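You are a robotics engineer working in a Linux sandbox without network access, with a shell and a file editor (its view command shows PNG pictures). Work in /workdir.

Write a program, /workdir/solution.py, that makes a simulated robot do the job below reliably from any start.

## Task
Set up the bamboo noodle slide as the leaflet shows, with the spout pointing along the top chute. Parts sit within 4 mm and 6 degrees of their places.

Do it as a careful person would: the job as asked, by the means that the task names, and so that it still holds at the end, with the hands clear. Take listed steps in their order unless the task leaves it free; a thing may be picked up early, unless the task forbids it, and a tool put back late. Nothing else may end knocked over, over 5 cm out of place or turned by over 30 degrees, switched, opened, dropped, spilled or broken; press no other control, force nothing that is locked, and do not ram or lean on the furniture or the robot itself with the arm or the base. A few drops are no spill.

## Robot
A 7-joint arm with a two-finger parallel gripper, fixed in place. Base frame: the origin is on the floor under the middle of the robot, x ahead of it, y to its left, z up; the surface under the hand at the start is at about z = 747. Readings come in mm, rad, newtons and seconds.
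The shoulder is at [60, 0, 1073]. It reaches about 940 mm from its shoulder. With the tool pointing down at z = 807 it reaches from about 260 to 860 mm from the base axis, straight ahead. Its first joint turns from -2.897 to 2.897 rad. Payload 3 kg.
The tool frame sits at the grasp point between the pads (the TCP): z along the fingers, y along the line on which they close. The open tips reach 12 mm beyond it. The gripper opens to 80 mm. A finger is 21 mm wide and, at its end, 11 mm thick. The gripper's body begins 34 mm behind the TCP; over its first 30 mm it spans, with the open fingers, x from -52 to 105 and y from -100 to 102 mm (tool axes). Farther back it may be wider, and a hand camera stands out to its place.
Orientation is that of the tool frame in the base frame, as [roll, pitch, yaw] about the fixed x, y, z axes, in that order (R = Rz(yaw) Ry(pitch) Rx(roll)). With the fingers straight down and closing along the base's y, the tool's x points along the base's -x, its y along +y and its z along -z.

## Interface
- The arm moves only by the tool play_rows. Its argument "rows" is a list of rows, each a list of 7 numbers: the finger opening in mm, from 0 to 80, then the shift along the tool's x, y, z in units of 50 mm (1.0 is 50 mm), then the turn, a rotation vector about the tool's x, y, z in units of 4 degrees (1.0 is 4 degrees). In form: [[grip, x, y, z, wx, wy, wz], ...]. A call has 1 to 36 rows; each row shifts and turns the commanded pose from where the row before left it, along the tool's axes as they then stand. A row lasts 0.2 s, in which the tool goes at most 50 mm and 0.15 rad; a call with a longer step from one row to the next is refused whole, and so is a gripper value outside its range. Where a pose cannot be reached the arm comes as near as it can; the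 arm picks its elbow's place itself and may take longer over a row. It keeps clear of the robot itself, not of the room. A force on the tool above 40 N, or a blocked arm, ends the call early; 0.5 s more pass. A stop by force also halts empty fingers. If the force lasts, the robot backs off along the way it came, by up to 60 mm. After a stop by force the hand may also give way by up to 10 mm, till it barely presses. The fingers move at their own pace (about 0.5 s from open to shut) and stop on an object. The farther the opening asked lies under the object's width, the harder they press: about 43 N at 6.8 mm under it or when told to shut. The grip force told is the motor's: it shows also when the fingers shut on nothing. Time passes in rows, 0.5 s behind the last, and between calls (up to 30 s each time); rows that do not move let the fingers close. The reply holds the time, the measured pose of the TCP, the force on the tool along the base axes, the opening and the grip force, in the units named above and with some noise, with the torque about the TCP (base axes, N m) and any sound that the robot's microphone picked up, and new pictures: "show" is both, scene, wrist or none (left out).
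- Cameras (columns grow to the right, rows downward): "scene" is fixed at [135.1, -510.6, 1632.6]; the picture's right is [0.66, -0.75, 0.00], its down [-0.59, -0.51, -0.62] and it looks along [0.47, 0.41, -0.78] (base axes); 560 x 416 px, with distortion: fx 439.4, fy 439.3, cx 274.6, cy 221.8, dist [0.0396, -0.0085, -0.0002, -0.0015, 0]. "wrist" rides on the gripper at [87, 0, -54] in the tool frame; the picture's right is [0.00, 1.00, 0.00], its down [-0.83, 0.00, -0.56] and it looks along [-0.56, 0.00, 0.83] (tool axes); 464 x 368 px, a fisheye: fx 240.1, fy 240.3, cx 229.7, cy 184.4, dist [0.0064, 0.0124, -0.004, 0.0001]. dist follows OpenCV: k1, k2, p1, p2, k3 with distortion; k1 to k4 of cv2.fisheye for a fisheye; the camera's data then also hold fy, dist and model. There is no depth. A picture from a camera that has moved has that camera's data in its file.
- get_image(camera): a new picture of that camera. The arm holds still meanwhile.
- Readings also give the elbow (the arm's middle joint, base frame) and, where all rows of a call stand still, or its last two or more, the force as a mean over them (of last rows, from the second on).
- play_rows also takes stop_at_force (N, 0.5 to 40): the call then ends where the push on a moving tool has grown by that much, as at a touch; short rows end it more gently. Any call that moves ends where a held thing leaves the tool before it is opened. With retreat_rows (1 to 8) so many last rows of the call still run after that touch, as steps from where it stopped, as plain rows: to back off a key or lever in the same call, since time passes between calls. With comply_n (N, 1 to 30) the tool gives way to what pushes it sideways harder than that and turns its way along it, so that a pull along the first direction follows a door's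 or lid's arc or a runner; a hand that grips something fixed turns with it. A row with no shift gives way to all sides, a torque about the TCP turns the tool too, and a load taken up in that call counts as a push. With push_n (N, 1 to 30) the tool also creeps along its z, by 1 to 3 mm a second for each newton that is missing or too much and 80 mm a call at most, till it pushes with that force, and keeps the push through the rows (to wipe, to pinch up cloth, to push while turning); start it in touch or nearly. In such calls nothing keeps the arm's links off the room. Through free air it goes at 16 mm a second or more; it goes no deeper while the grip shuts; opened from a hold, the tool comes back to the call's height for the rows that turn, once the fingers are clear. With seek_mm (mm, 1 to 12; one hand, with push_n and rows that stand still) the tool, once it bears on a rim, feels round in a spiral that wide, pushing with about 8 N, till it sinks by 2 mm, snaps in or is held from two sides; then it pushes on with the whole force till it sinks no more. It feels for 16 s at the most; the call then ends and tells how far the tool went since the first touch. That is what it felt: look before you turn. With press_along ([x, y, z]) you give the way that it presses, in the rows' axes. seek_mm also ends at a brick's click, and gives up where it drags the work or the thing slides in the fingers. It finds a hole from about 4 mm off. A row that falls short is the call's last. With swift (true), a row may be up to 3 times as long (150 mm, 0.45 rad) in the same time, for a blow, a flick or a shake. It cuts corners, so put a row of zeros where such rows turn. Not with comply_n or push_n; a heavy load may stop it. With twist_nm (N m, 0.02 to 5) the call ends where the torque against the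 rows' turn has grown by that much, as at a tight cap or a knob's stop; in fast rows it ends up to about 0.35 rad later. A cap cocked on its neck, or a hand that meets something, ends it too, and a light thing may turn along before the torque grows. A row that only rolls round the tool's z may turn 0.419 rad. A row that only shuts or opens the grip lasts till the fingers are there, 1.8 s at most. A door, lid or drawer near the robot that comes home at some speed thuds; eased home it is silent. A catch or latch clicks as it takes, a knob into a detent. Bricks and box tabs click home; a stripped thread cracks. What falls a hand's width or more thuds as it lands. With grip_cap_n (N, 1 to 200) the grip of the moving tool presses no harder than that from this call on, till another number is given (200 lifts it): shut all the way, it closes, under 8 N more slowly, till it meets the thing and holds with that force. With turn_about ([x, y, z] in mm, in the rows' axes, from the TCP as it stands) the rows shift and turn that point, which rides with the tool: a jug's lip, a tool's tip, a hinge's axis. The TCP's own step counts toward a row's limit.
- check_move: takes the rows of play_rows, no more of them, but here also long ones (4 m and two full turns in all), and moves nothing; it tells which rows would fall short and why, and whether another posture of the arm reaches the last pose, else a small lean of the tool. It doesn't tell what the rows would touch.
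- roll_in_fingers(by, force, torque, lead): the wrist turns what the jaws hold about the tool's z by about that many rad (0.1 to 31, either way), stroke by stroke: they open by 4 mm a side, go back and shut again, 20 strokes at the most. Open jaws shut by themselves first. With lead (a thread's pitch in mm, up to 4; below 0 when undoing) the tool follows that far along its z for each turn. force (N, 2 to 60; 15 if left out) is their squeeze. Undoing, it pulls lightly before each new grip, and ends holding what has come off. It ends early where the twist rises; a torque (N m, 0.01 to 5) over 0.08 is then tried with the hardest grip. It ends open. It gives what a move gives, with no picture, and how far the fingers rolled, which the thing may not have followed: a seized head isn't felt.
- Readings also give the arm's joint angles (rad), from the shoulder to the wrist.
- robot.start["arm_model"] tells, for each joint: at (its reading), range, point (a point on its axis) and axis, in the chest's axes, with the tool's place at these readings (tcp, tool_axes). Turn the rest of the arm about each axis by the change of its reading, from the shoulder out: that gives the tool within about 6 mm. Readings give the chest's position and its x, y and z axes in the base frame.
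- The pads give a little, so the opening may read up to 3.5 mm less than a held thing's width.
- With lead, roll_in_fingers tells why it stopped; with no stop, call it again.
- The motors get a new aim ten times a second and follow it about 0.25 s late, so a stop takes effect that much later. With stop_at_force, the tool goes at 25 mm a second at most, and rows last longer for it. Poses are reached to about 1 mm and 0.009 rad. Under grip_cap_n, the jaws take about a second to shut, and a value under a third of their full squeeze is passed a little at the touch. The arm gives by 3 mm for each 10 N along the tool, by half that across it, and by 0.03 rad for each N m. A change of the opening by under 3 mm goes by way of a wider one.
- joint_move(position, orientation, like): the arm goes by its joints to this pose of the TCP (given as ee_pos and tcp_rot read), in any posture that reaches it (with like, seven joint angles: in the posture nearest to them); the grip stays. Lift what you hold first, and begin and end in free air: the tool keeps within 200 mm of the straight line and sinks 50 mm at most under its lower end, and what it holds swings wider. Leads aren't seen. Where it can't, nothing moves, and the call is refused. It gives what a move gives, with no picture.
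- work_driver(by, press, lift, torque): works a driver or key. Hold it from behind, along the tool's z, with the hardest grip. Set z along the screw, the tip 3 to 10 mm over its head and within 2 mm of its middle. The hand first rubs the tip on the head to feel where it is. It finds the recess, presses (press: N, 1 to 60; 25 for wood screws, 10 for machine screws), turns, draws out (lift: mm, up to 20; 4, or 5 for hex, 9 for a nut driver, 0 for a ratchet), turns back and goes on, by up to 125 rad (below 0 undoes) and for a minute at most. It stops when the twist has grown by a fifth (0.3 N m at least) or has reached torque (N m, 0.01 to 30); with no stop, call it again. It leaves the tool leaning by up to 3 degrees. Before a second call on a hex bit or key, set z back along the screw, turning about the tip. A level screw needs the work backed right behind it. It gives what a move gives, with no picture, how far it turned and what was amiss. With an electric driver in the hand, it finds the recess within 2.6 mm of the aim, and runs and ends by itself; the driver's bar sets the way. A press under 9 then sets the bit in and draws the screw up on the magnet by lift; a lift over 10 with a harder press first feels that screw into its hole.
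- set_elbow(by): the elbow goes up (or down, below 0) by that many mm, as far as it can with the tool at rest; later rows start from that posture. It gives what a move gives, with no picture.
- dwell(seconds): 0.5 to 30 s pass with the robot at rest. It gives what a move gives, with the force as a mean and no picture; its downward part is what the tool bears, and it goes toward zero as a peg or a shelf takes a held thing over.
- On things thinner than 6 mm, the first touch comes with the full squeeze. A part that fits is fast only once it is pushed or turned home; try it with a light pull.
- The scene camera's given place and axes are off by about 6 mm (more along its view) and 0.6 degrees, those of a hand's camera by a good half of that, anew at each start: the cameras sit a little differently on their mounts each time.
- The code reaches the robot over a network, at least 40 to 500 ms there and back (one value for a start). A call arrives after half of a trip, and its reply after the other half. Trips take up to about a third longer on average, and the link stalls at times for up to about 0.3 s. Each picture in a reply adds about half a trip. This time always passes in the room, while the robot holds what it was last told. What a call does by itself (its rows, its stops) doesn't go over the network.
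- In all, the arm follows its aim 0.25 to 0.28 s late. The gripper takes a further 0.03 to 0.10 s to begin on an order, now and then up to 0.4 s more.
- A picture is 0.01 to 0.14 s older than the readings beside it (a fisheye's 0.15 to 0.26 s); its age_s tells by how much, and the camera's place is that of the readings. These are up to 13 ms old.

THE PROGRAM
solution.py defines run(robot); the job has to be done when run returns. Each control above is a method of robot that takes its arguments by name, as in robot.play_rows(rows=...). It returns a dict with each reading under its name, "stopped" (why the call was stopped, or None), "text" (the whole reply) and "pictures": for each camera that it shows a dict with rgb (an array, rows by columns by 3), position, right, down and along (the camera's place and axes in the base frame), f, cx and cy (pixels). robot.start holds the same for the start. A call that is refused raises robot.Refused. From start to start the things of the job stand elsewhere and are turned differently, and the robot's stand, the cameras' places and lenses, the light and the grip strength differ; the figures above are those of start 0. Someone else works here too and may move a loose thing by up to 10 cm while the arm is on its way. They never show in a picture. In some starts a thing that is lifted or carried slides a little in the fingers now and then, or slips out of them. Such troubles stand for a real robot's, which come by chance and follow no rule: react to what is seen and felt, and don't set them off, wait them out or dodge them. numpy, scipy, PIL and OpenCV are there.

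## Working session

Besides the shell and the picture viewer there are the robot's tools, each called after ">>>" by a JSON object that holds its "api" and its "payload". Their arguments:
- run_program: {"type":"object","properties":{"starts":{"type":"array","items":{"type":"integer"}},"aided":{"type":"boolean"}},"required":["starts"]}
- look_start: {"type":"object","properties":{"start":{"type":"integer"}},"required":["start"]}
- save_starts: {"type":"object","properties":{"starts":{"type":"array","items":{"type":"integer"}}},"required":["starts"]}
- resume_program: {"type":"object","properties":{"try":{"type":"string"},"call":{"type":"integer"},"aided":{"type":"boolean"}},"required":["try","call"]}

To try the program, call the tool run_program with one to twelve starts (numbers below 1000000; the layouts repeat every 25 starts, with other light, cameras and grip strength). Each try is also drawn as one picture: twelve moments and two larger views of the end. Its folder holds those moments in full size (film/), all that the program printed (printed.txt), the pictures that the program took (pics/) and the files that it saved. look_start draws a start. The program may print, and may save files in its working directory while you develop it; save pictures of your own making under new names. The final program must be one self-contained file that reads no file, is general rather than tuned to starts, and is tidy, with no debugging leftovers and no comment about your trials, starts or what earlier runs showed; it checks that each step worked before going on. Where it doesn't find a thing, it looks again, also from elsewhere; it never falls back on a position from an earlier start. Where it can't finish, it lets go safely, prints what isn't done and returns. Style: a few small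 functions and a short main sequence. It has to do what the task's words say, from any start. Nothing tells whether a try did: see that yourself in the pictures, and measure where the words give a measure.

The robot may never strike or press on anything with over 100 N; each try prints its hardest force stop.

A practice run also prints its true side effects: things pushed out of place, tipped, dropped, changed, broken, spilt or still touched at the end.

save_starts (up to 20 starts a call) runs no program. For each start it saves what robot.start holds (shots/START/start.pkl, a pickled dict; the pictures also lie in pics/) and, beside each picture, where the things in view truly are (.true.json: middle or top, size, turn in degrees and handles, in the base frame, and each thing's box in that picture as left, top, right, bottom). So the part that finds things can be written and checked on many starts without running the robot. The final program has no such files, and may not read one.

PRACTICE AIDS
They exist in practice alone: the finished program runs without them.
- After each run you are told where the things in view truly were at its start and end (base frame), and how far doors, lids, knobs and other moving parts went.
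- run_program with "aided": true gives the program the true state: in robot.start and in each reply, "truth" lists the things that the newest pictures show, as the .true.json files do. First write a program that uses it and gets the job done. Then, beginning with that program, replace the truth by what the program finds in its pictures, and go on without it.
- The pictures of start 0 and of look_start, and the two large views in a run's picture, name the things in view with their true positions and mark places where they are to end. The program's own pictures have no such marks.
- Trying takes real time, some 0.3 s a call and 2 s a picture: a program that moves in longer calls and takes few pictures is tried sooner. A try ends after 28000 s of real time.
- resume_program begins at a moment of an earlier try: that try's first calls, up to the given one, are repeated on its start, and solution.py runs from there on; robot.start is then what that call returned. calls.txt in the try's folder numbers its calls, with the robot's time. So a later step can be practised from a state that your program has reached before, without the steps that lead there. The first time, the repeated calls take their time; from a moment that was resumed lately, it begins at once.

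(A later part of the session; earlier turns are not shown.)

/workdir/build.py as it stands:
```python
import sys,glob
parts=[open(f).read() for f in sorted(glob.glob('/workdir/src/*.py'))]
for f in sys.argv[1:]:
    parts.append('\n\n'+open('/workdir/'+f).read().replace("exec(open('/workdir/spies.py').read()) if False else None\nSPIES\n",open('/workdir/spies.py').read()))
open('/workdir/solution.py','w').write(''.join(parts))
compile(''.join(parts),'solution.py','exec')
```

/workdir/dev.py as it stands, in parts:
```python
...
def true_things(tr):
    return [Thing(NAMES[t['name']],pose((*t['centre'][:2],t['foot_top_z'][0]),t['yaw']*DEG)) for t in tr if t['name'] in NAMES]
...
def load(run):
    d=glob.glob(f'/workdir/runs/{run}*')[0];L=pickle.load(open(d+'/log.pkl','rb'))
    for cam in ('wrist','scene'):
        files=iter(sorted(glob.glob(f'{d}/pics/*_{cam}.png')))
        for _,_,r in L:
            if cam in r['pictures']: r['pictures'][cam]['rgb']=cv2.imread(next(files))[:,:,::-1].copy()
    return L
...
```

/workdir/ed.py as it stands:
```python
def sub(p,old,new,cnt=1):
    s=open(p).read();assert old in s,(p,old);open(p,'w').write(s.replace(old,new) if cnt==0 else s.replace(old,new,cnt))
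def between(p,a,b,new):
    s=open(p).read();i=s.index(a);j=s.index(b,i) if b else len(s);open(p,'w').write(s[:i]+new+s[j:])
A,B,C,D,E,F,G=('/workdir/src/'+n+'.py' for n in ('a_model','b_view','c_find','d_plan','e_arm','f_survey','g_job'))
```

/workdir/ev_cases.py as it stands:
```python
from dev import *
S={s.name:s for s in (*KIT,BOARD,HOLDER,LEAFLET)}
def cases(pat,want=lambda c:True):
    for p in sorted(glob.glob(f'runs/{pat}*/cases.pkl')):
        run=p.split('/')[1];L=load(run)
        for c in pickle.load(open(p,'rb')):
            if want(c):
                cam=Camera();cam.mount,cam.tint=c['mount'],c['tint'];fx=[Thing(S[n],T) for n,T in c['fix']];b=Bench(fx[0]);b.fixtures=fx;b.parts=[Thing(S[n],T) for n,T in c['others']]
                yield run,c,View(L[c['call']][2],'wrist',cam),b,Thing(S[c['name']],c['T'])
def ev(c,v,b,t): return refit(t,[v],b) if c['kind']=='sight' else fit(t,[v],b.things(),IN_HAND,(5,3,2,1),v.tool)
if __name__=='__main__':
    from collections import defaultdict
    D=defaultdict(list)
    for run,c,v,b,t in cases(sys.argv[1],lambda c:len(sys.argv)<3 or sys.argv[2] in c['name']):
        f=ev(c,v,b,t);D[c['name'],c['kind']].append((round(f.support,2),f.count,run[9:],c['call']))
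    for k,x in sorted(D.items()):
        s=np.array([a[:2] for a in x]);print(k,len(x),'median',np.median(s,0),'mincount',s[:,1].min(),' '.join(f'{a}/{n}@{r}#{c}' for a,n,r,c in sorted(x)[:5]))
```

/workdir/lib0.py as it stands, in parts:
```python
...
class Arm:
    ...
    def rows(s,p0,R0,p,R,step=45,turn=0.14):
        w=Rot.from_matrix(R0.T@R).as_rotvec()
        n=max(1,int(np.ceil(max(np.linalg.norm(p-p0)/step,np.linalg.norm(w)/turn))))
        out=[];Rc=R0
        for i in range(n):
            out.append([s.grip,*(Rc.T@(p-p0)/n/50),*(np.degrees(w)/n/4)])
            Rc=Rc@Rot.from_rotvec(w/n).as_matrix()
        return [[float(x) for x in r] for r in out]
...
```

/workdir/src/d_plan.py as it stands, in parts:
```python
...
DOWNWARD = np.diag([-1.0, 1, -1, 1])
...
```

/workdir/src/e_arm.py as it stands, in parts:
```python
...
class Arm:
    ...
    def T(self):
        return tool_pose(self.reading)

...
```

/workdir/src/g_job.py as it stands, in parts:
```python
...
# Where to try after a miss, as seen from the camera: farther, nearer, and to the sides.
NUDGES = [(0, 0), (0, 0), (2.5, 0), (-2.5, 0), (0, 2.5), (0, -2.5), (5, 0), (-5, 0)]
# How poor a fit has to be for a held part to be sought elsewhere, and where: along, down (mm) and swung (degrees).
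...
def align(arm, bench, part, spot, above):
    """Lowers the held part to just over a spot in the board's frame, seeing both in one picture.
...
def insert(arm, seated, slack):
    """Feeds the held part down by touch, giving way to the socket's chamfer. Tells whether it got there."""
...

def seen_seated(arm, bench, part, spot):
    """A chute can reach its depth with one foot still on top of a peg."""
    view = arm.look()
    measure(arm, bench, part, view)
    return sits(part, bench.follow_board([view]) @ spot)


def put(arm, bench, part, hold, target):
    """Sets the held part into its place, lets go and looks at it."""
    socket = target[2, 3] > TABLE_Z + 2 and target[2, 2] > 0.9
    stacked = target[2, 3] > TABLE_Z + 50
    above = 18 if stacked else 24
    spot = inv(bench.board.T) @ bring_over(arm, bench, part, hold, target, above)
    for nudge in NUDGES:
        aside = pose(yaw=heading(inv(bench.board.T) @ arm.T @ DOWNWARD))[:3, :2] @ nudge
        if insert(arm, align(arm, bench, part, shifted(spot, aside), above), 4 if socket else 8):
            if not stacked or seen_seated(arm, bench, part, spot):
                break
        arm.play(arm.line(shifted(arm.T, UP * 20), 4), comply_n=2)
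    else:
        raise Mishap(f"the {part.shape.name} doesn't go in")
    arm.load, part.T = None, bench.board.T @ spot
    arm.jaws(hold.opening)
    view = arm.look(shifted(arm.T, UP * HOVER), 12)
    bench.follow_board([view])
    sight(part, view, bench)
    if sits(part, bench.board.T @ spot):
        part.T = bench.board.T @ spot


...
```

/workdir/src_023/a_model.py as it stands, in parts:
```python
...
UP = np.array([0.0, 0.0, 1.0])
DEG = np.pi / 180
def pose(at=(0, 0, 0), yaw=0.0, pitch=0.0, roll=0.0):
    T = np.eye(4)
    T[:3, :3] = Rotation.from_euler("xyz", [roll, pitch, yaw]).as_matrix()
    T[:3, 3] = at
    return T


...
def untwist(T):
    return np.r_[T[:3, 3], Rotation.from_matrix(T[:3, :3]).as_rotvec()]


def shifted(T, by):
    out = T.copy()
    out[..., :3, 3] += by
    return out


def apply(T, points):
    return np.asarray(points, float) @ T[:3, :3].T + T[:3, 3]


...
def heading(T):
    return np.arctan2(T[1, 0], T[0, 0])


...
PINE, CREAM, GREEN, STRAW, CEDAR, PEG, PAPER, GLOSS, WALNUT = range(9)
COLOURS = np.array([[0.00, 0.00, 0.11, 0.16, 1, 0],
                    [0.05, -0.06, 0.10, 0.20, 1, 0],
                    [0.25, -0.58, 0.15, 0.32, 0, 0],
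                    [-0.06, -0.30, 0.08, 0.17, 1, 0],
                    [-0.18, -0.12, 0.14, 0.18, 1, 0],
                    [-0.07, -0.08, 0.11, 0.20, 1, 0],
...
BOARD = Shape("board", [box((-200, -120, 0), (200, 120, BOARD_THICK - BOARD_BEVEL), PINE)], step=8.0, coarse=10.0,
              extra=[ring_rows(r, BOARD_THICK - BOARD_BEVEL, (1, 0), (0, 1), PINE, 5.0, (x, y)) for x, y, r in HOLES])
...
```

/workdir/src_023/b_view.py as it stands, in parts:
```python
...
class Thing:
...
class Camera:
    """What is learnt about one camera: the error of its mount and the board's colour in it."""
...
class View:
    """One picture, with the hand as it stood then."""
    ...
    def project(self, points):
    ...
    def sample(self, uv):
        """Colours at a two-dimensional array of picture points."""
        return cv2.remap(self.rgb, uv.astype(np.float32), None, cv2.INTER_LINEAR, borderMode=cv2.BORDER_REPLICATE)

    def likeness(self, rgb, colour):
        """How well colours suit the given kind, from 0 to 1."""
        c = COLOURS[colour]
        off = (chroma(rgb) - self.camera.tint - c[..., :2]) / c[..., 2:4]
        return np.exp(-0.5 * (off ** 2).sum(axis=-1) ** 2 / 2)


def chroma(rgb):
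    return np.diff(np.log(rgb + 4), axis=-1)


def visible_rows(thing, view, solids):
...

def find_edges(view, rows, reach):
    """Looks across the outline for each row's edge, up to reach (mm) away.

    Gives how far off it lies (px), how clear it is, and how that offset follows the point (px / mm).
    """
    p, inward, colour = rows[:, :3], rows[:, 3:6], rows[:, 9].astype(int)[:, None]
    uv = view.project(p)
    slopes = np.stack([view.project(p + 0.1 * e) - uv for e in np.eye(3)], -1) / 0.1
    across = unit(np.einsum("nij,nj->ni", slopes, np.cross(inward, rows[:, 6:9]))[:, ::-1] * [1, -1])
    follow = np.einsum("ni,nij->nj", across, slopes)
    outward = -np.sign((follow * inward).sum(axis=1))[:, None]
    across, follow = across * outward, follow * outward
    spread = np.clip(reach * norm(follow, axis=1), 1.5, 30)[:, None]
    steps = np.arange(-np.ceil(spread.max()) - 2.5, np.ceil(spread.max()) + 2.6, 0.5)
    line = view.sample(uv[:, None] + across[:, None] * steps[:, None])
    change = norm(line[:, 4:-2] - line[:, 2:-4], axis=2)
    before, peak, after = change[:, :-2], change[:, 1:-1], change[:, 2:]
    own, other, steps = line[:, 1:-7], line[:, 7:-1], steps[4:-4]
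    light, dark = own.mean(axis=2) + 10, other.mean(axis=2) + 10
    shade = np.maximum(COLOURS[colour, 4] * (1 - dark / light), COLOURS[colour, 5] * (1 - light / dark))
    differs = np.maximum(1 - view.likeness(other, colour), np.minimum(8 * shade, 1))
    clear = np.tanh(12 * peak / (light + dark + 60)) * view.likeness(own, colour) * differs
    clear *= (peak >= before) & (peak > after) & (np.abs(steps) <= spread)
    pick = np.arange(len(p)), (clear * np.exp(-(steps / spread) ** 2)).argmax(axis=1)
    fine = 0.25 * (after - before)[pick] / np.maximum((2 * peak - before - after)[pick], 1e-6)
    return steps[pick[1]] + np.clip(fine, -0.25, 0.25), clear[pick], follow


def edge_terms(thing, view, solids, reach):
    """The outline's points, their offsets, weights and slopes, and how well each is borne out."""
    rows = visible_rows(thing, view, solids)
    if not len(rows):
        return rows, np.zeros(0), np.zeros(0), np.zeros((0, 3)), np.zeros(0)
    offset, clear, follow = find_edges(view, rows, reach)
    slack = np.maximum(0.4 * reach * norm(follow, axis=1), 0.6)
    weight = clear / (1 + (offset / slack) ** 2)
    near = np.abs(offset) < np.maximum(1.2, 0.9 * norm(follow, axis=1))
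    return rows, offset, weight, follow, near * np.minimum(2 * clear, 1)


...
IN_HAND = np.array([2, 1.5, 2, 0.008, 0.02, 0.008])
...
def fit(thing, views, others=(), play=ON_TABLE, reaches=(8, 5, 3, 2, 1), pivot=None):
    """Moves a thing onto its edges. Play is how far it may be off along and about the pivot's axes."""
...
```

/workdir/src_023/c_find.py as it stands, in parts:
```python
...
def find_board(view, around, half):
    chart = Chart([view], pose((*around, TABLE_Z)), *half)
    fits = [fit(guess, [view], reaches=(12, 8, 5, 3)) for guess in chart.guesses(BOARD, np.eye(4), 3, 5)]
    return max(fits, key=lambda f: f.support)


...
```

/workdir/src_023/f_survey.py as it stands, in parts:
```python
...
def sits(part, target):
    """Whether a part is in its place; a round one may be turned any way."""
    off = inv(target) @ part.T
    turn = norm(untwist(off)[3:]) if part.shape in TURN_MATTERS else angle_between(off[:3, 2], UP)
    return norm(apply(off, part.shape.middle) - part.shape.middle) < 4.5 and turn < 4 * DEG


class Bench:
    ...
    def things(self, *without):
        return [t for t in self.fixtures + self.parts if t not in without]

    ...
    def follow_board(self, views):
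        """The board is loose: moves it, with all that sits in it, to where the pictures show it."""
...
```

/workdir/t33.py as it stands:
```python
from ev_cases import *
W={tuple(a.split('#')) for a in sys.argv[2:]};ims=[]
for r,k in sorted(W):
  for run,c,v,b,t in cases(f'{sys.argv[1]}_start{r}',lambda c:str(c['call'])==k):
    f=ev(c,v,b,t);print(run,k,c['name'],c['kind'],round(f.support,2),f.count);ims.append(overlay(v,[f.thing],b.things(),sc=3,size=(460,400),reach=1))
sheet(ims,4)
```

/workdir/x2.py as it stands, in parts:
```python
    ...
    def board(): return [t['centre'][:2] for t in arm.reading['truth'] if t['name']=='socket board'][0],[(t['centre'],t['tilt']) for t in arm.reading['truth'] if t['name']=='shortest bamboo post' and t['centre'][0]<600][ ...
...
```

```bash
cd /workdir && sleep 45; cat o1.txt; cat > t47.py <<'E'
from ev_cases import *
for run,c,v,b,t in cases('023',lambda c:c['kind']=='measure' and 'chute' in c['name']):
    if (run[9:],c['call']) not in (('29',209),('39',259),('35',236)): continue
    f=ev(c,v,b,t);print(run,c['call'],round(f.support,2),f.count,round(f.merit))
    for dx,dz in product((-17,-11,-5,1,6.4),(0,6)):
        g=fit(Thing(t.shape,shifted(v.tool@pose((dx,0,0))@inv(v.tool)@f.thing.T,-UP*dz)),[v],b.things(),IN_HAND,(5,3,2,1),v.tool);print('    ',dx,dz,round(g.support,2),g.count,round(g.merit),untwist(inv(v.tool)@g.thing.T@inv(f.thing.T)@v.tool)[[0,2,4]]*[1,1,57])
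E
python t47.py
```

```text
023_start26 83 dipping cup 0.17 -> (0.89, array([-0.1 ,  0.19, 14.93, -0.01, -1.07, -0.  ]))
023_start26 156 short post 0.26 -> (0.6, array([ 1.29,  0.4 , 20.24,  0.58,  0.84, -0.02]))
023_start35 83 tallest post 0.2 -> (0.73, array([-0.64, -1.07, 36.29,  0.51,  0.74, -0.1 ]))
023_start35 212 long chute 0.27 -> (0.89, array([-7.94,  0.01,  0.51,  0.15,  0.05, -0.01]))
023_start35 213 long chute 0.2 -> (0.92, array([-7.97,  0.03,  0.51,  0.21,  0.02, -0.02]))
023_start35 214 long chute 0.28 -> (0.91, array([-9.53,  0.04,  0.61,  0.27,  0.  , -0.03]))
023_start35 218 long chute 0.27 -> (0.91, array([-9.19,  0.02,  0.57,  0.22,  0.03, -0.01]))
023_start35 219 long chute 0.28 -> (0.91, array([-9.46,  0.03,  0.57,  0.29, -0.01, -0.03]))
023_start35 223 long chute 0.28 -> (0.91, array([-9.38,  0.04,  0.58,  0.38,  0.01, -0.02]))
023_start35 224 long chute 0.29 -> (0.91, array([-9.44,  0.03,  0.6 ,  0.27, -0.01, -0.03]))
023_start35 225 long chute 0.3 -> (0.8, array([-9.43,  0.03,  0.59,  0.28, -0.01, -0.02]))
023_start35 226 long chute 0.28 -> (0.62, array([-9.4 ,  0.03,  0.59,  0.31, -0.  , -0.03]))
023_start35 230 long chute 0.29 -> (0.92, array([-9.56,  0.06,  0.58,  0.38,  0.01, -0.02]))
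023_start35 231 long chute 0.29 -> (0.92, array([-9.41,  0.03,  0.57,  0.35, -0.02, -0.03]))
023_start35 235 long chute 0.28 -> (0.92, array([-9.5 ,  0.04,  0.59,  0.35,  0.01, -0.02]))
023_start35 236 long chute 0.29 -> (0.92, array([-9.4 ,  0.04,  0.6 ,  0.36,  0.01, -0.02]))
023_start35 237 long chute 0.45 -> (0.76, array([-6.16,  0.03,  0.38,  0.25,  0.01, -0.02]))
023_start39 99 tallest post 0.43 -> (0.75, array([ 4.39,  0.  , 22.65,  0.09, -0.97, -0.  ]))
023_start29 209 0.83 84 57
     -17 0 0.42 82 17 [-11.17   4.69  -0.84]
     -17 6 0.78 102 59 [-9.16  3.66 -2.46]
     -11 0 0.76 94 56 [-8.63  3.37 -1.84]
     -11 6 0.77 94 57 [-8.48  3.55 -1.45]
     -5 0 0.53 90 23 [-8.98  5.6  -0.8 ]
     -5 6 0.82 80 52 [0.06 0.21 0.26]
     1 0 0.83 84 56 [0.   0.03 0.04]
     1 6 0.25 98 5 [0.3  5.45 1.75]
     6.4 0 0.49 64 15 [ 5.45 -2.25  1.2 ]
     6.4 6 0.1 144 1 [ 7.87  4.   -1.3 ]
023_start35 236 0.29 242 58
     -17 0 0.7 251 150 [-13.4    0.91   0.07]
     -17 6 0.7 251 149 [-13.35   0.92   0.07]
     -11 0 0.92 256 217 [-9.4   0.6   0.01]
     -11 6 0.92 256 218 [-9.4   0.61  0.02]
     -5 0 0.37 260 76 [-7.25  0.44 -0.06]
     -5 6 0.77 239 164 [-5.17  0.32 -0.01]
     1 0 0.29 242 58 [0.16 0.   0.  ]
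     1 6 0.28 242 57 [0.21 0.   0.01]
     6.4 0 0.2 244 38 [ 8.6  -0.53 -0.01]
     6.4 6 0.19 244 38 [ 8.6  -0.52 -0.01]
023_start39 259 0.95 165 144
     -17 0 0.94 165 144 [-16.94  -0.99   0.01]
     -17 6 0.94 165 143 [-16.59  -0.97   0.01]
     -11 0 0.94 163 142 [-10.96  -0.66   0.  ]
     -11 6 0.94 163 142 [-10.61  -0.6    0.01]
     -5 0 0.94 165 144 [-4.98 -0.27  0.01]
     -5 6 0.94 165 143 [-4.64 -0.26  0.  ]
     1 0 0.94 163 142 [1.   0.05 0.  ]
     1 6 0.94 163 142 [1.34 0.12 0.01]
     6.4 0 0.94 165 144 [6.37 0.43 0.04]
     6.4 6 0.94 165 144 [6.72 0.46 0.04]
```

```bash
cd /workdir && cat > e1.py <<'E'
from ed import *
sub(G,'(0, -2.5), (5, 0), (-5, 0)]','(0, -2.5), (5, 0), (-5, 0), (9, 0), (-9, 0)]')
sub(G,'''        aside = pose(yaw=heading(inv(bench.board.T) @ arm.T @ DOWNWARD))[:3, :2] @ nudge
        if insert(arm, align(arm, bench, part, shifted(spot, aside), above), 4 if socket else 8):
            if not stacked or seen_seated(arm, bench, part, spot):
''','''        aim = shifted(spot, pose(yaw=heading(inv(bench.board.T) @ arm.T @ DOWNWARD))[:3, :2] @ nudge)
        if insert(arm, align(arm, bench, part, aim, above), 4 if socket else 8):
            if not stacked or seen_seated(arm, bench, part, spot, aim):
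''')
sub(G,'''def seen_seated(arm, bench, part, spot):''','''def seen_seated(arm, bench, part, *spots):''')
sub(G,'''    return sits(part, bench.follow_board([view]) @ spot)
''','''    board = bench.follow_board([view])
    return any(sits(part, board @ spot) for spot in spots)
''')
E
python e1.py; python t33.py 023 39#51 39#44 39#38 35#35 35#32 35#48 26#39 35#26
```

```text
023_start26 39 sieve sight 0.69 269
023_start35 26 tub sight 0.77 173
023_start35 32 tub measure 0.59 158
023_start35 35 tub sight 0.61 190
023_start35 48 sieve sight 0.66 277
023_start39 38 sieve sight 0.9 270
023_start39 44 sieve measure 0.48 246
023_start39 51 sieve sight 0.32 280
```

View /workdir/v/a.png

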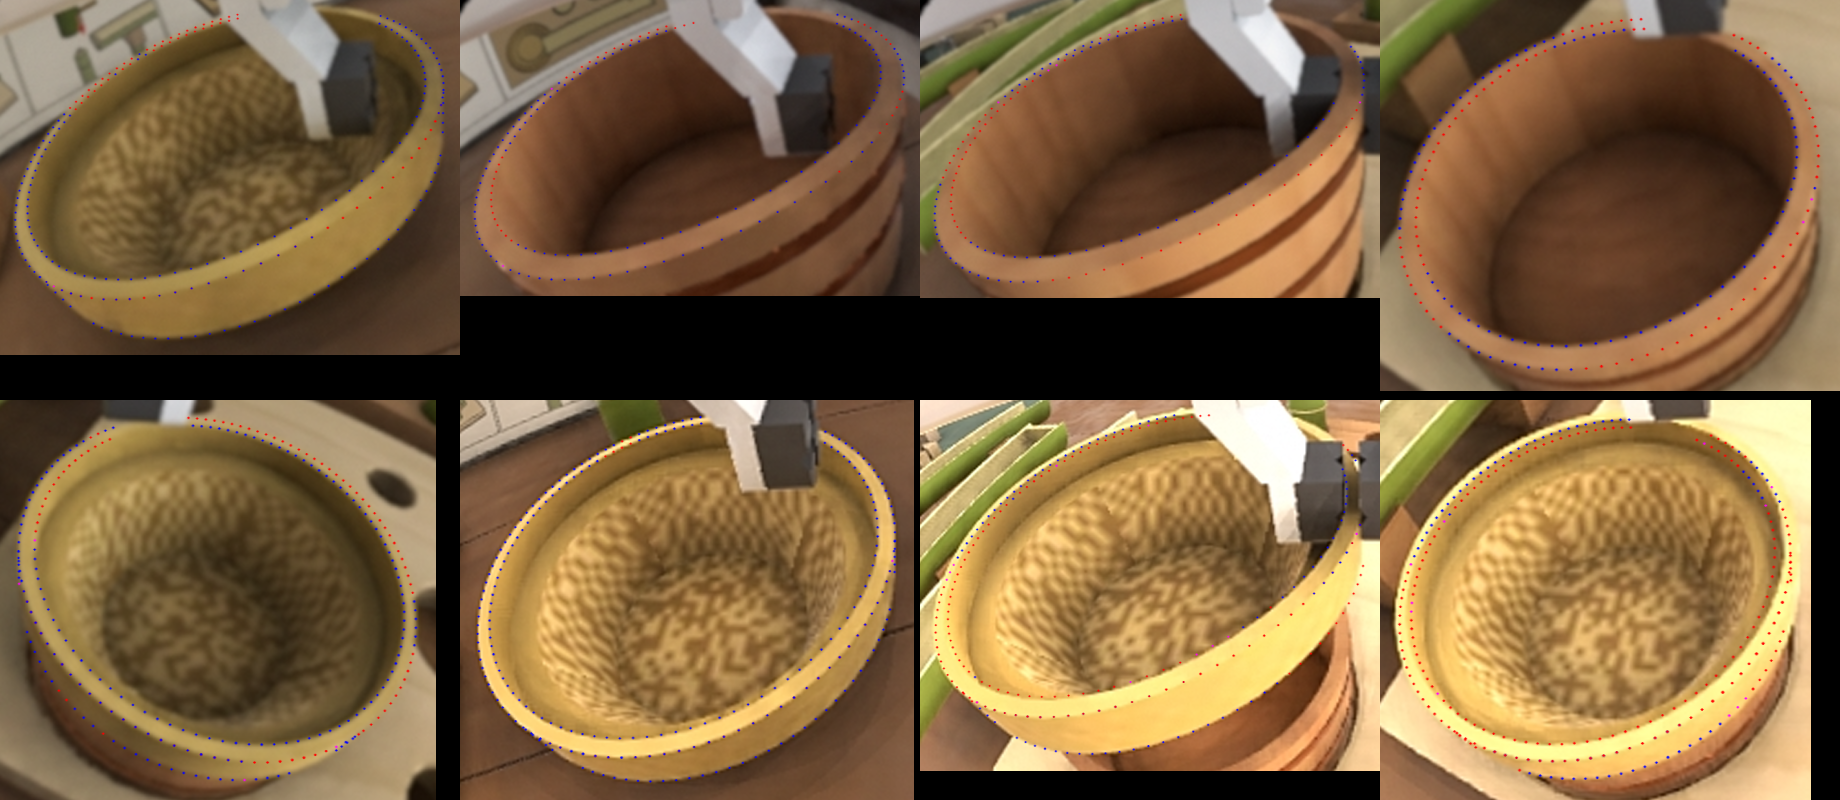

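```bash
cd /workdir && cat > t48.py <<'E'
from ev_cases import *
for run,c,v,b,t in cases('023_start39',lambda c:c['call'] in (38,44,51)):
    f=ev(c,v,b,t);rows=visible_rows(f.thing,v,[]);rows=rows[rows[:,8]>.9]
    uv=v.project(rows[:,:3]+rows[:,3:6]*2);rgb=v.sample(uv[None])[0][::24]
    print(c['call'],v.camera.tint)
    for p in rgb: print('   ',p.round(),chroma(p)-v.camera.tint,v.likeness(p,STRAW).round(2))
for d in sorted(glob.glob('runs/02[23]*')):
    fs=sorted(glob.glob(d+'/pics/*wrist.png'))[::6];x=np.array([[(im[...,2]>245).mean(),(im[...,1]>245).mean(),im.mean()] for im in map(cv2.imread,fs)]);print(d[5:],x.mean(0),x.max(0))
E
python t48.py
```

```text
38 [-0.17 -0.29]
    [228. 184. 107.] [-0.04 -0.24] 0.99
    [234. 191. 121.] [-0.02 -0.16] 0.84
    [252. 207. 118.] [-0.02 -0.26] 0.98
    [255. 219. 125.] [ 0.02 -0.26] 0.72
    [241. 195. 113.] [-0.04 -0.24] 0.99
    [241. 216. 136.] [ 0.07 -0.17] 0.09
    [252. 206. 119.] [-0.02 -0.24] 0.98
    [254. 214. 121.] [ 0.01 -0.27] 0.87
    [241. 196. 114.] [-0.03 -0.24] 0.98
44 [-0.17 -0.29]
    [115. 103.  91.] [0.07 0.16] 0.0
    [192. 150.  76.] [-0.07 -0.36] 1.0
    [255. 237. 137.] [ 0.1  -0.25] 0.01
    [255. 233. 135.] [ 0.09 -0.25] 0.06
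    [194. 154.  80.] [-0.05 -0.35] 1.0
    [247. 207. 110.] [ 0.   -0.33] 0.91
    [254. 232. 135.] [ 0.09 -0.25] 0.06
    [136. 106.  58.] [-0.07 -0.28] 1.0
51 [-0.17 -0.29]
    [166. 125.  61.] [-0.1 -0.4] 0.91
    [183. 140.  64.] [-0.09 -0.46] 0.77
    [253. 224. 125.] [ 0.05 -0.28] 0.37
    [255. 254. 157.] [ 0.17 -0.19] 0.0
    [239. 219. 136.] [ 0.09 -0.18] 0.02
    [174. 140.  96.] [-0.04 -0.07] 0.43
    [220. 176.  89.] [-0.04 -0.37] 0.99
    [255. 250. 153.] [ 0.16 -0.19] 0.0
    [254. 250. 154.] [ 0.16 -0.18] 0.0
022_start28 [  0.01   0.01 101.1 ] [  0.07   0.07 122.68]
022_start32 [  0.04   0.01 120.94] [  0.22   0.09 155.25]
022_start34 [  0.05   0.02 117.96] [  0.16   0.08 142.12]
022_start42 [  0.02   0.02 114.73] [  0.2    0.2  138.35]
022_start44 [  0.07   0.01 118.44] [  0.27   0.08 151.78]
022_start45 [  0.     0.   108.78] [  0.03   0.03 145.01]
022_start48 [  0.1    0.06 128.27] [  0.22   0.14 157.04]
022_start49 [ 0.    0.   82.13] [  0.01   0.02 102.64]
023_start26 [  0.03   0.01 108.57] [  0.29   0.14 148.68]
023_start27 [  0.04   0.03 122.13] [  0.21   0.09 154.69]
023_start29 [  0.01   0.01 114.76] [  0.05   0.06 146.2 ]
023_start30 [  0.01   0.01 102.21] [  0.05   0.05 123.17]
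023_start35 [  0.02   0.02 107.31] [  0.11   0.11 139.08]
023_start38 [ 0.01  0.01 93.08] [  0.06   0.06 122.13]
023_start39 [  0.17   0.07 138.48] [  0.39   0.24 167.16]
023_start46 [  0.01   0.   107.53] [  0.09   0.03 135.55]
023_start47 [  0.05   0.02 118.96] [  0.22   0.1  155.23]
```

```bash
cd /workdir && cat t35.py; cat > t49.py <<'E'
from ev_cases import *
from collections import defaultdict
# supports with and without the burnt allowance, at a gain
gain=float(sys.argv[1]);D=defaultdict(list)
def mk(burnt,both):
    def likeness(self,rgb,colour,strict=False):
        c=COLOURS[colour];off=chroma(rgb)-self.camera.tint-c[...,:2]
        if both or not strict: off=off-np.clip(off,0,burnt*(rgb[...,:2]>245))
        return np.exp(-0.5*((off/c[...,2:4])**2).sum(-1)**2/2)
    return likeness
src=open('src/b_view.py').read();i=src.index('def find_edges');j=src.index('def edge_terms')
exec(src[i:j].replace('view.likeness(other, colour)','view.likeness(other, colour, True)'))
for pat in sys.argv[2:]:
  for run,c,v,b,t in cases(pat):
    v.rgb=cv2.GaussianBlur(np.minimum(v.lens['rgb']*gain,255).astype(np.float32),(0,0),.6);r=[]
    for m in (mk(0,0),mk(.22,0),mk(.22,1)):
        View.likeness=m;f=ev(c,v,b,t);r.append(f.support)
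        g=fit(Thing(t.shape,shifted(f.thing.T,(9,11,0))),[v],b.things(),IN_HAND*.01,(1,));r.append(g.support)
    D[c['name']].append(r)
for k,x in D.items(): x=np.array(x);print(f'{k:14}',len(x),'med',np.median(x[:,::2],0),'min',x[:,::2].min(0),'false max',x[:,1::2].max(0))
E
(OMP_NUM_THREADS=1 python t49.py 1.25 023_start39 023_start47 > o1.txt 2>&1 &) ; OMP_NUM_THREADS=1 python t49.py 1 023_start39 023_start47; sleep 5; echo; cat o1.txt
```

```text
# survey replay from logs: support of each part
from t20 import *
for run in sys.argv[1:]:
    L=load(run);c0=min(int(re.findall(r'state(\d+)',p)[0]) for p in glob.glob(f'runs/{run}/state*.pkl'));bench,cam=state(f'{run}/state{c0}')
    V=[View(r,'wrist',cam) for n,k,r in L[1:c0+1] if 'wrist' in r['pictures']][:7];chart=whole_chart(bench.board,V);found=[bench.board];out=[]
    for shape in [LEAFLET]+KIT:
        f=search(chart,shape,found,[pose(UP*4*(shape in POSTS[1:]))])
        if f.thing is None: out.append(shape.name+' NONE');continue
        found.append(f.thing);d=min(norm((f.thing.T-t.T)[:2,3]) for t in bench.things() if t.shape is shape)
        out.append(f"{f.support:.2f}"+(f"[{shape.name} {d:.0f}]" if d>3 else ''))
    print(run,len(V),' '.join(out),flush=True)
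tub            14 med [0.97 0.95 0.95] min [0.67 0.74 0.74] false max [0.25 0.24 0.24]
sieve          17 med [0.78 0.78 0.78] min [0.32 0.64 0.64] false max [0.37 0.36 0.36]
dipping cup    29 med [0.91 0.91 0.91] min [0.62 0.62 0.62] false max [0.3 0.3 0.3]
shortest post  35 med [0.71 0.7  0.7 ] min [0.58 0.59 0.59] false max [0.21 0.21 0.21]
tallest post   36 med [0.71 0.71 0.71] min [0.43 0.43 0.43] false max [0.23 0.23 0.23]
tall post      37 med [0.69 0.68 0.68] min [0.61 0.6  0.6 ] false max [0.21 0.22 0.22]
short post     32 med [0.71 0.72 0.72] min [0.55 0.55 0.55] false max [0.24 0.24 0.24]
long chute     33 med [0.93 0.94 0.94] min [0.77 0.78 0.78] false max [1.02 1.02 1.02]
short chute    16 med [0.87 0.91 0.91] min [0.72 0.79 0.79] false max [0.13 0.13 0.13]
spout cup      23 med [0.9 0.9 0.9] min [0.76 0.78 0.78] false max [0.13 0.17 0.17]

tub            14 med [0.82 0.93 0.93] min [0.34 0.7  0.7 ] false max [0.25 0.23 0.23]
sieve          17 med [0.37 0.74 0.74] min [0.21 0.59 0.59] false max [0.36 0.36 0.36]
dipping cup    29 med [0.9 0.9 0.9] min [0.47 0.6  0.6 ] false max [0.3 0.3 0.3]
shortest post  35 med [0.7 0.7 0.7] min [0.51 0.6  0.6 ] false max [0.21 0.21 0.21]
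tallest post   36 med [0.72 0.72 0.72] min [0.44 0.51 0.51] false max [0.23 0.24 0.24]
tall post      37 med [0.69 0.68 0.68] min [0.54 0.62 0.62] false max [0.21 0.23 0.23]
short post     32 med [0.72 0.7  0.7 ] min [0.55 0.55 0.55] false max [0.26 0.26 0.26]
long chute     33 med [0.87 0.92 0.92] min [0.24 0.7  0.7 ] false max [1.02 1.02 1.02]
short chute    16 med [0.79 0.87 0.87] min [0.32 0.75 0.75] false max [0.14 0.13 0.13]
spout cup      23 med [0.91 0.9  0.9 ] min [0.4  0.78 0.78] false max [0.13 0.15 0.15]
```

```bash
cd /workdir && cat > e1.py <<'E'
from ed import *
sub(B,'''        """How well colours suit the given kind, from 0 to 1."""
        c = COLOURS[colour]
        off = (chroma(rgb) - self.camera.tint - c[..., :2]) / c[..., 2:4]
''','''        """How well colours suit the given kind, from 0 to 1. A burnt-out channel may be brighter than it reads."""
        c = COLOURS[colour]
        off = chroma(rgb) - self.camera.tint - c[..., :2]
        off = (off - np.clip(off, 0, 0.22 * (rgb[..., :2] > 245))) / c[..., 2:4]
''')
E
python e1.py; ls shots | tr '\n' ' '; ls shots/3 shots/3/pics
```

```text
0 1 10 11 12 13 14 15 16 17 18 19 2 20 21 22 23 24 3 4 5 6 7 8 9 shots/3:
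pics
start.pkl

shots/3/pics:
000_scene.json
000_scene.png
000_scene.true.json
000_wrist.json
000_wrist.png
000_wrist.true.json
```

>>> {"api": "save_starts", "payload": {"starts": [100,101,102,103,104,105,106,107,108,109,110,111,112,113,114,115,116,117,118,119]}}

```text
shots/100: start.pkl, pics/000_scene.true.json, pics/000_wrist.true.json
shots/101: start.pkl, pics/000_scene.true.json, pics/000_wrist.true.json
shots/102: start.pkl, pics/000_scene.true.json, pics/000_wrist.true.json
shots/103: start.pkl, pics/000_scene.true.json, pics/000_wrist.true.json
shots/104: start.pkl, pics/000_scene.true.json, pics/000_wrist.true.json
shots/105: start.pkl, pics/000_scene.true.json, pics/000_wrist.true.json
shots/106: start.pkl, pics/000_scene.true.json, pics/000_wrist.true.json
shots/107: start.pkl, pics/000_scene.true.json, pics/000_wrist.true.json
shots/108: start.pkl, pics/000_scene.true.json, pics/000_wrist.true.json
shots/109: start.pkl, pics/000_scene.true.json, pics/000_wrist.true.json
shots/110: start.pkl, pics/000_scene.true.json, pics/000_wrist.true.json
shots/111: start.pkl, pics/000_scene.true.json, pics/000_wrist.true.json
shots/112: start.pkl, pics/000_scene.true.json, pics/000_wrist.true.json
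shots/113: start.pkl, pics/000_scene.true.json, pics/000_wrist.true.json
shots/114: start.pkl, pics/000_scene.true.json, pics/000_wrist.true.json
shots/115: start.pkl, pics/000_scene.true.json, pics/000_wrist.true.json
shots/116: start.pkl, pics/000_scene.true.json, pics/000_wrist.true.json
shots/117: start.pkl, pics/000_scene.true.json, pics/000_wrist.true.json
shots/118: start.pkl, pics/000_scene.true.json, pics/000_wrist.true.json
shots/119: start.pkl, pics/000_scene.true.json, pics/000_wrist.true.json
```

>>> {"api": "save_starts", "payload": {"starts": [120,121,122,123,124,125,126,127,128,129,130,131,132,133,134,135,136,137,138,139]}}

```text
shots/120: start.pkl, pics/000_scene.true.json, pics/000_wrist.true.json
shots/121: start.pkl, pics/000_scene.true.json, pics/000_wrist.true.json
shots/122: start.pkl, pics/000_scene.true.json, pics/000_wrist.true.json
shots/123: start.pkl, pics/000_scene.true.json, pics/000_wrist.true.json
shots/124: start.pkl, pics/000_scene.true.json, pics/000_wrist.true.json
shots/125: start.pkl, pics/000_scene.true.json, pics/000_wrist.true.json
shots/126: start.pkl, pics/000_scene.true.json, pics/000_wrist.true.json
shots/127: start.pkl, pics/000_scene.true.json, pics/000_wrist.true.json
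shots/128: start.pkl, pics/000_scene.true.json, pics/000_wrist.true.json
shots/129: start.pkl, pics/000_scene.true.json, pics/000_wrist.true.json
shots/130: start.pkl, pics/000_scene.true.json, pics/000_wrist.true.json
shots/131: start.pkl, pics/000_scene.true.json, pics/000_wrist.true.json
shots/132: start.pkl, pics/000_scene.true.json, pics/000_wrist.true.json
shots/133: start.pkl, pics/000_scene.true.json, pics/000_wrist.true.json
shots/134: start.pkl, pics/000_scene.true.json, pics/000_wrist.true.json
shots/135: start.pkl, pics/000_scene.true.json, pics/000_wrist.true.json
shots/136: start.pkl, pics/000_scene.true.json, pics/000_wrist.true.json
shots/137: start.pkl, pics/000_scene.true.json, pics/000_wrist.true.json
shots/138: start.pkl, pics/000_scene.true.json, pics/000_wrist.true.json
shots/139: start.pkl, pics/000_scene.true.json, pics/000_wrist.true.json
```

>>> {"api": "save_starts", "payload": {"starts": [140,141,142,143,144,145,146,147,148,149,150,151,152,153,154,155,156,157,158,159]}}

```text
shots/140: start.pkl, pics/000_scene.true.json, pics/000_wrist.true.json
shots/141: start.pkl, pics/000_scene.true.json, pics/000_wrist.true.json
shots/142: start.pkl, pics/000_scene.true.json, pics/000_wrist.true.json
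shots/143: start.pkl, pics/000_scene.true.json, pics/000_wrist.true.json
shots/144: start.pkl, pics/000_scene.true.json, pics/000_wrist.true.json
shots/145: start.pkl, pics/000_scene.true.json, pics/000_wrist.true.json
shots/146: start.pkl, pics/000_scene.true.json, pics/000_wrist.true.json
shots/147: start.pkl, pics/000_scene.true.json, pics/000_wrist.true.json
shots/148: start.pkl, pics/000_scene.true.json, pics/000_wrist.true.json
shots/149: start.pkl, pics/000_scene.true.json, pics/000_wrist.true.json
shots/150: start.pkl, pics/000_scene.true.json, pics/000_wrist.true.json
shots/151: start.pkl, pics/000_scene.true.json, pics/000_wrist.true.json
shots/152: start.pkl, pics/000_scene.true.json, pics/000_wrist.true.json
shots/153: start.pkl, pics/000_scene.true.json, pics/000_wrist.true.json
shots/154: start.pkl, pics/000_scene.true.json, pics/000_wrist.true.json
shots/155: start.pkl, pics/000_scene.true.json, pics/000_wrist.true.json
shots/156: start.pkl, pics/000_scene.true.json, pics/000_wrist.true.json
shots/157: start.pkl, pics/000_scene.true.json, pics/000_wrist.true.json
shots/158: start.pkl, pics/000_scene.true.json, pics/000_wrist.true.json
shots/159: start.pkl, pics/000_scene.true.json, pics/000_wrist.true.json
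```

>>> {"api": "save_starts", "payload": {"starts": [160,161,162,163,164,165,166,167,168,169,170,171,172,173,174,175,176,177,178,179]}}

```text
shots/160: start.pkl, pics/000_scene.true.json, pics/000_wrist.true.json
shots/161: start.pkl, pics/000_scene.true.json, pics/000_wrist.true.json
shots/162: start.pkl, pics/000_scene.true.json, pics/000_wrist.true.json
shots/163: start.pkl, pics/000_scene.true.json, pics/000_wrist.true.json
shots/164: start.pkl, pics/000_scene.true.json, pics/000_wrist.true.json
shots/165: start.pkl, pics/000_scene.true.json, pics/000_wrist.true.json
shots/166: start.pkl, pics/000_scene.true.json, pics/000_wrist.true.json
shots/167: start.pkl, pics/000_scene.true.json, pics/000_wrist.true.json
shots/168: start.pkl, pics/000_scene.true.json, pics/000_wrist.true.json
shots/169: start.pkl, pics/000_scene.true.json, pics/000_wrist.true.json
shots/170: start.pkl, pics/000_scene.true.json, pics/000_wrist.true.json
shots/171: start.pkl, pics/000_scene.true.json, pics/000_wrist.true.json
shots/172: start.pkl, pics/000_scene.true.json, pics/000_wrist.true.json
shots/173: start.pkl, pics/000_scene.true.json, pics/000_wrist.true.json
shots/174: start.pkl, pics/000_scene.true.json, pics/000_wrist.true.json
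shots/175: start.pkl, pics/000_scene.true.json, pics/000_wrist.true.json
shots/176: start.pkl, pics/000_scene.true.json, pics/000_wrist.true.json
shots/177: start.pkl, pics/000_scene.true.json, pics/000_wrist.true.json
shots/178: start.pkl, pics/000_scene.true.json, pics/000_wrist.true.json
shots/179: start.pkl, pics/000_scene.true.json, pics/000_wrist.true.json
```

```bash
cd /workdir && cat > t50.py <<'E'
from dev import *
import json
R=[]
for s in map(int,sys.argv[1:]):
    st=pickle.load(open(f'shots/{s}/start.pkl','rb'));tr=json.load(open(f'shots/{s}/pics/000_scene.true.json'));tr=tr if isinstance(tr,list) else tr['things']
    b=[t for t in true_things(tr) if t.shape is BOARD][0];sc=View(st,'scene',Camera());f=find_board(sc,(420,200),(450,550))
    e=untwist(inv(b.T)@f.thing.T);im=st['pictures']['wrist']['rgb'].astype(np.float32);v=View(st,'wrist',Camera())
    fp=np.vstack([apply(v.tool,[(x,y*56,z) for x in (11,) for z in (-28,-24,-20)]) for y in (-1,1)]);fc=np.median(v.sample(v.project(fp)[None])[0],0)
    c=im[40:-40,60:-60];g=c.mean(2);hp=np.abs(g-cv2.GaussianBlur(g,(0,0),1));ch=c[...,0]-c[...,1];nz=np.median(np.abs(ch-cv2.GaussianBlur(ch,(0,0),2)))
    sharp=np.percentile(np.abs(cv2.GaussianBlur(g,(0,0),.5)-cv2.GaussianBlur(g,(0,0),1)),99.5)/np.percentile(np.abs(cv2.GaussianBlur(g,(0,0),2)-cv2.GaussianBlur(g,(0,0),4)),99.5)
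    R.append((s,f.support,norm(e[:2]),e[5]/DEG,g.mean(),*chroma(c.mean((0,1))),nz,sharp,(c[...,0]>245).mean(),c.std(2).mean()/g.mean()))
pickle.dump(R,open(f'v/cam{sys.argv[1]}.pkl','wb'))
E
(OMP_NUM_THREADS=1 python t50.py $(seq 100 139) > o1.txt 2>&1 &) ; OMP_NUM_THREADS=1 python t50.py $(seq 140 179); sleep 8; cat o1.txt; python - <<'E'
import pickle,numpy as np
R=np.array(pickle.load(open('v/cam100.pkl','rb'))+pickle.load(open('v/cam140.pkl','rb')))
for j,n in enumerate('support err yaw bright g/r b/g noise sharp burnt sat'.split(),1):
    x=R[:,j];o=np.argsort(x);print(f'{n:8} med {np.median(x):.2f} low',' '.join(f'{int(R[i,0])}:{x[i]:.2f}' for i in o[:5]),'| high',' '.join(f'{int(R[i,0])}:{x[i]:.2f}' for i in o[-5:]))
E
```

```text
support  med 1.02 low 164:0.66 151:0.88 148:0.89 114:0.89 116:0.90 | high 135:1.02 166:1.02 172:1.02 177:1.02 178:1.02
err      med 9.86 low 162:1.03 158:1.34 159:1.46 101:1.98 119:2.34 | high 139:28.25 114:29.19 171:38.38 116:39.51 164:41.41
yaw      med -0.07 low 174:-1.09 124:-0.71 106:-0.66 133:-0.65 130:-0.61 | high 171:0.56 177:0.69 120:0.82 160:0.87 166:1.01
bright   med 109.29 low 161:65.25 132:70.35 105:71.47 170:76.68 129:80.41 | high 179:146.84 141:146.85 155:149.40 101:149.79 122:151.54
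g/r      med -0.13 low 113:-0.20 149:-0.19 114:-0.18 175:-0.18 105:-0.18 | high 172:-0.08 101:-0.08 120:-0.07 153:-0.05 133:-0.05
b/g      med -0.22 low 112:-0.31 105:-0.29 114:-0.29 163:-0.28 140:-0.28 | high 144:-0.16 150:-0.16 165:-0.13 142:-0.13 153:-0.11
noise    med 0.63 low 161:0.51 132:0.51 170:0.52 145:0.53 142:0.53 | high 101:0.82 155:0.82 179:0.84 122:0.86 103:0.88
sharp    med 0.55 low 107:0.32 111:0.34 134:0.35 140:0.37 154:0.37 | high 135:0.72 171:0.73 139:0.81 124:0.82 148:0.85
burnt    med 0.02 low 107:0.00 105:0.00 111:0.00 123:0.00 121:0.00 | high 135:0.24 128:0.24 103:0.25 101:0.27 122:0.33
sat      med 0.15 low 153:0.10 142:0.11 120:0.12 150:0.12 141:0.12 | high 173:0.19 163:0.19 112:0.20 114:0.20 105:0.20
```

```bash
cd /workdir && python build.py wrap.py && rm -rf src_024 && cp -r src src_024
```

```text
(no output)
```

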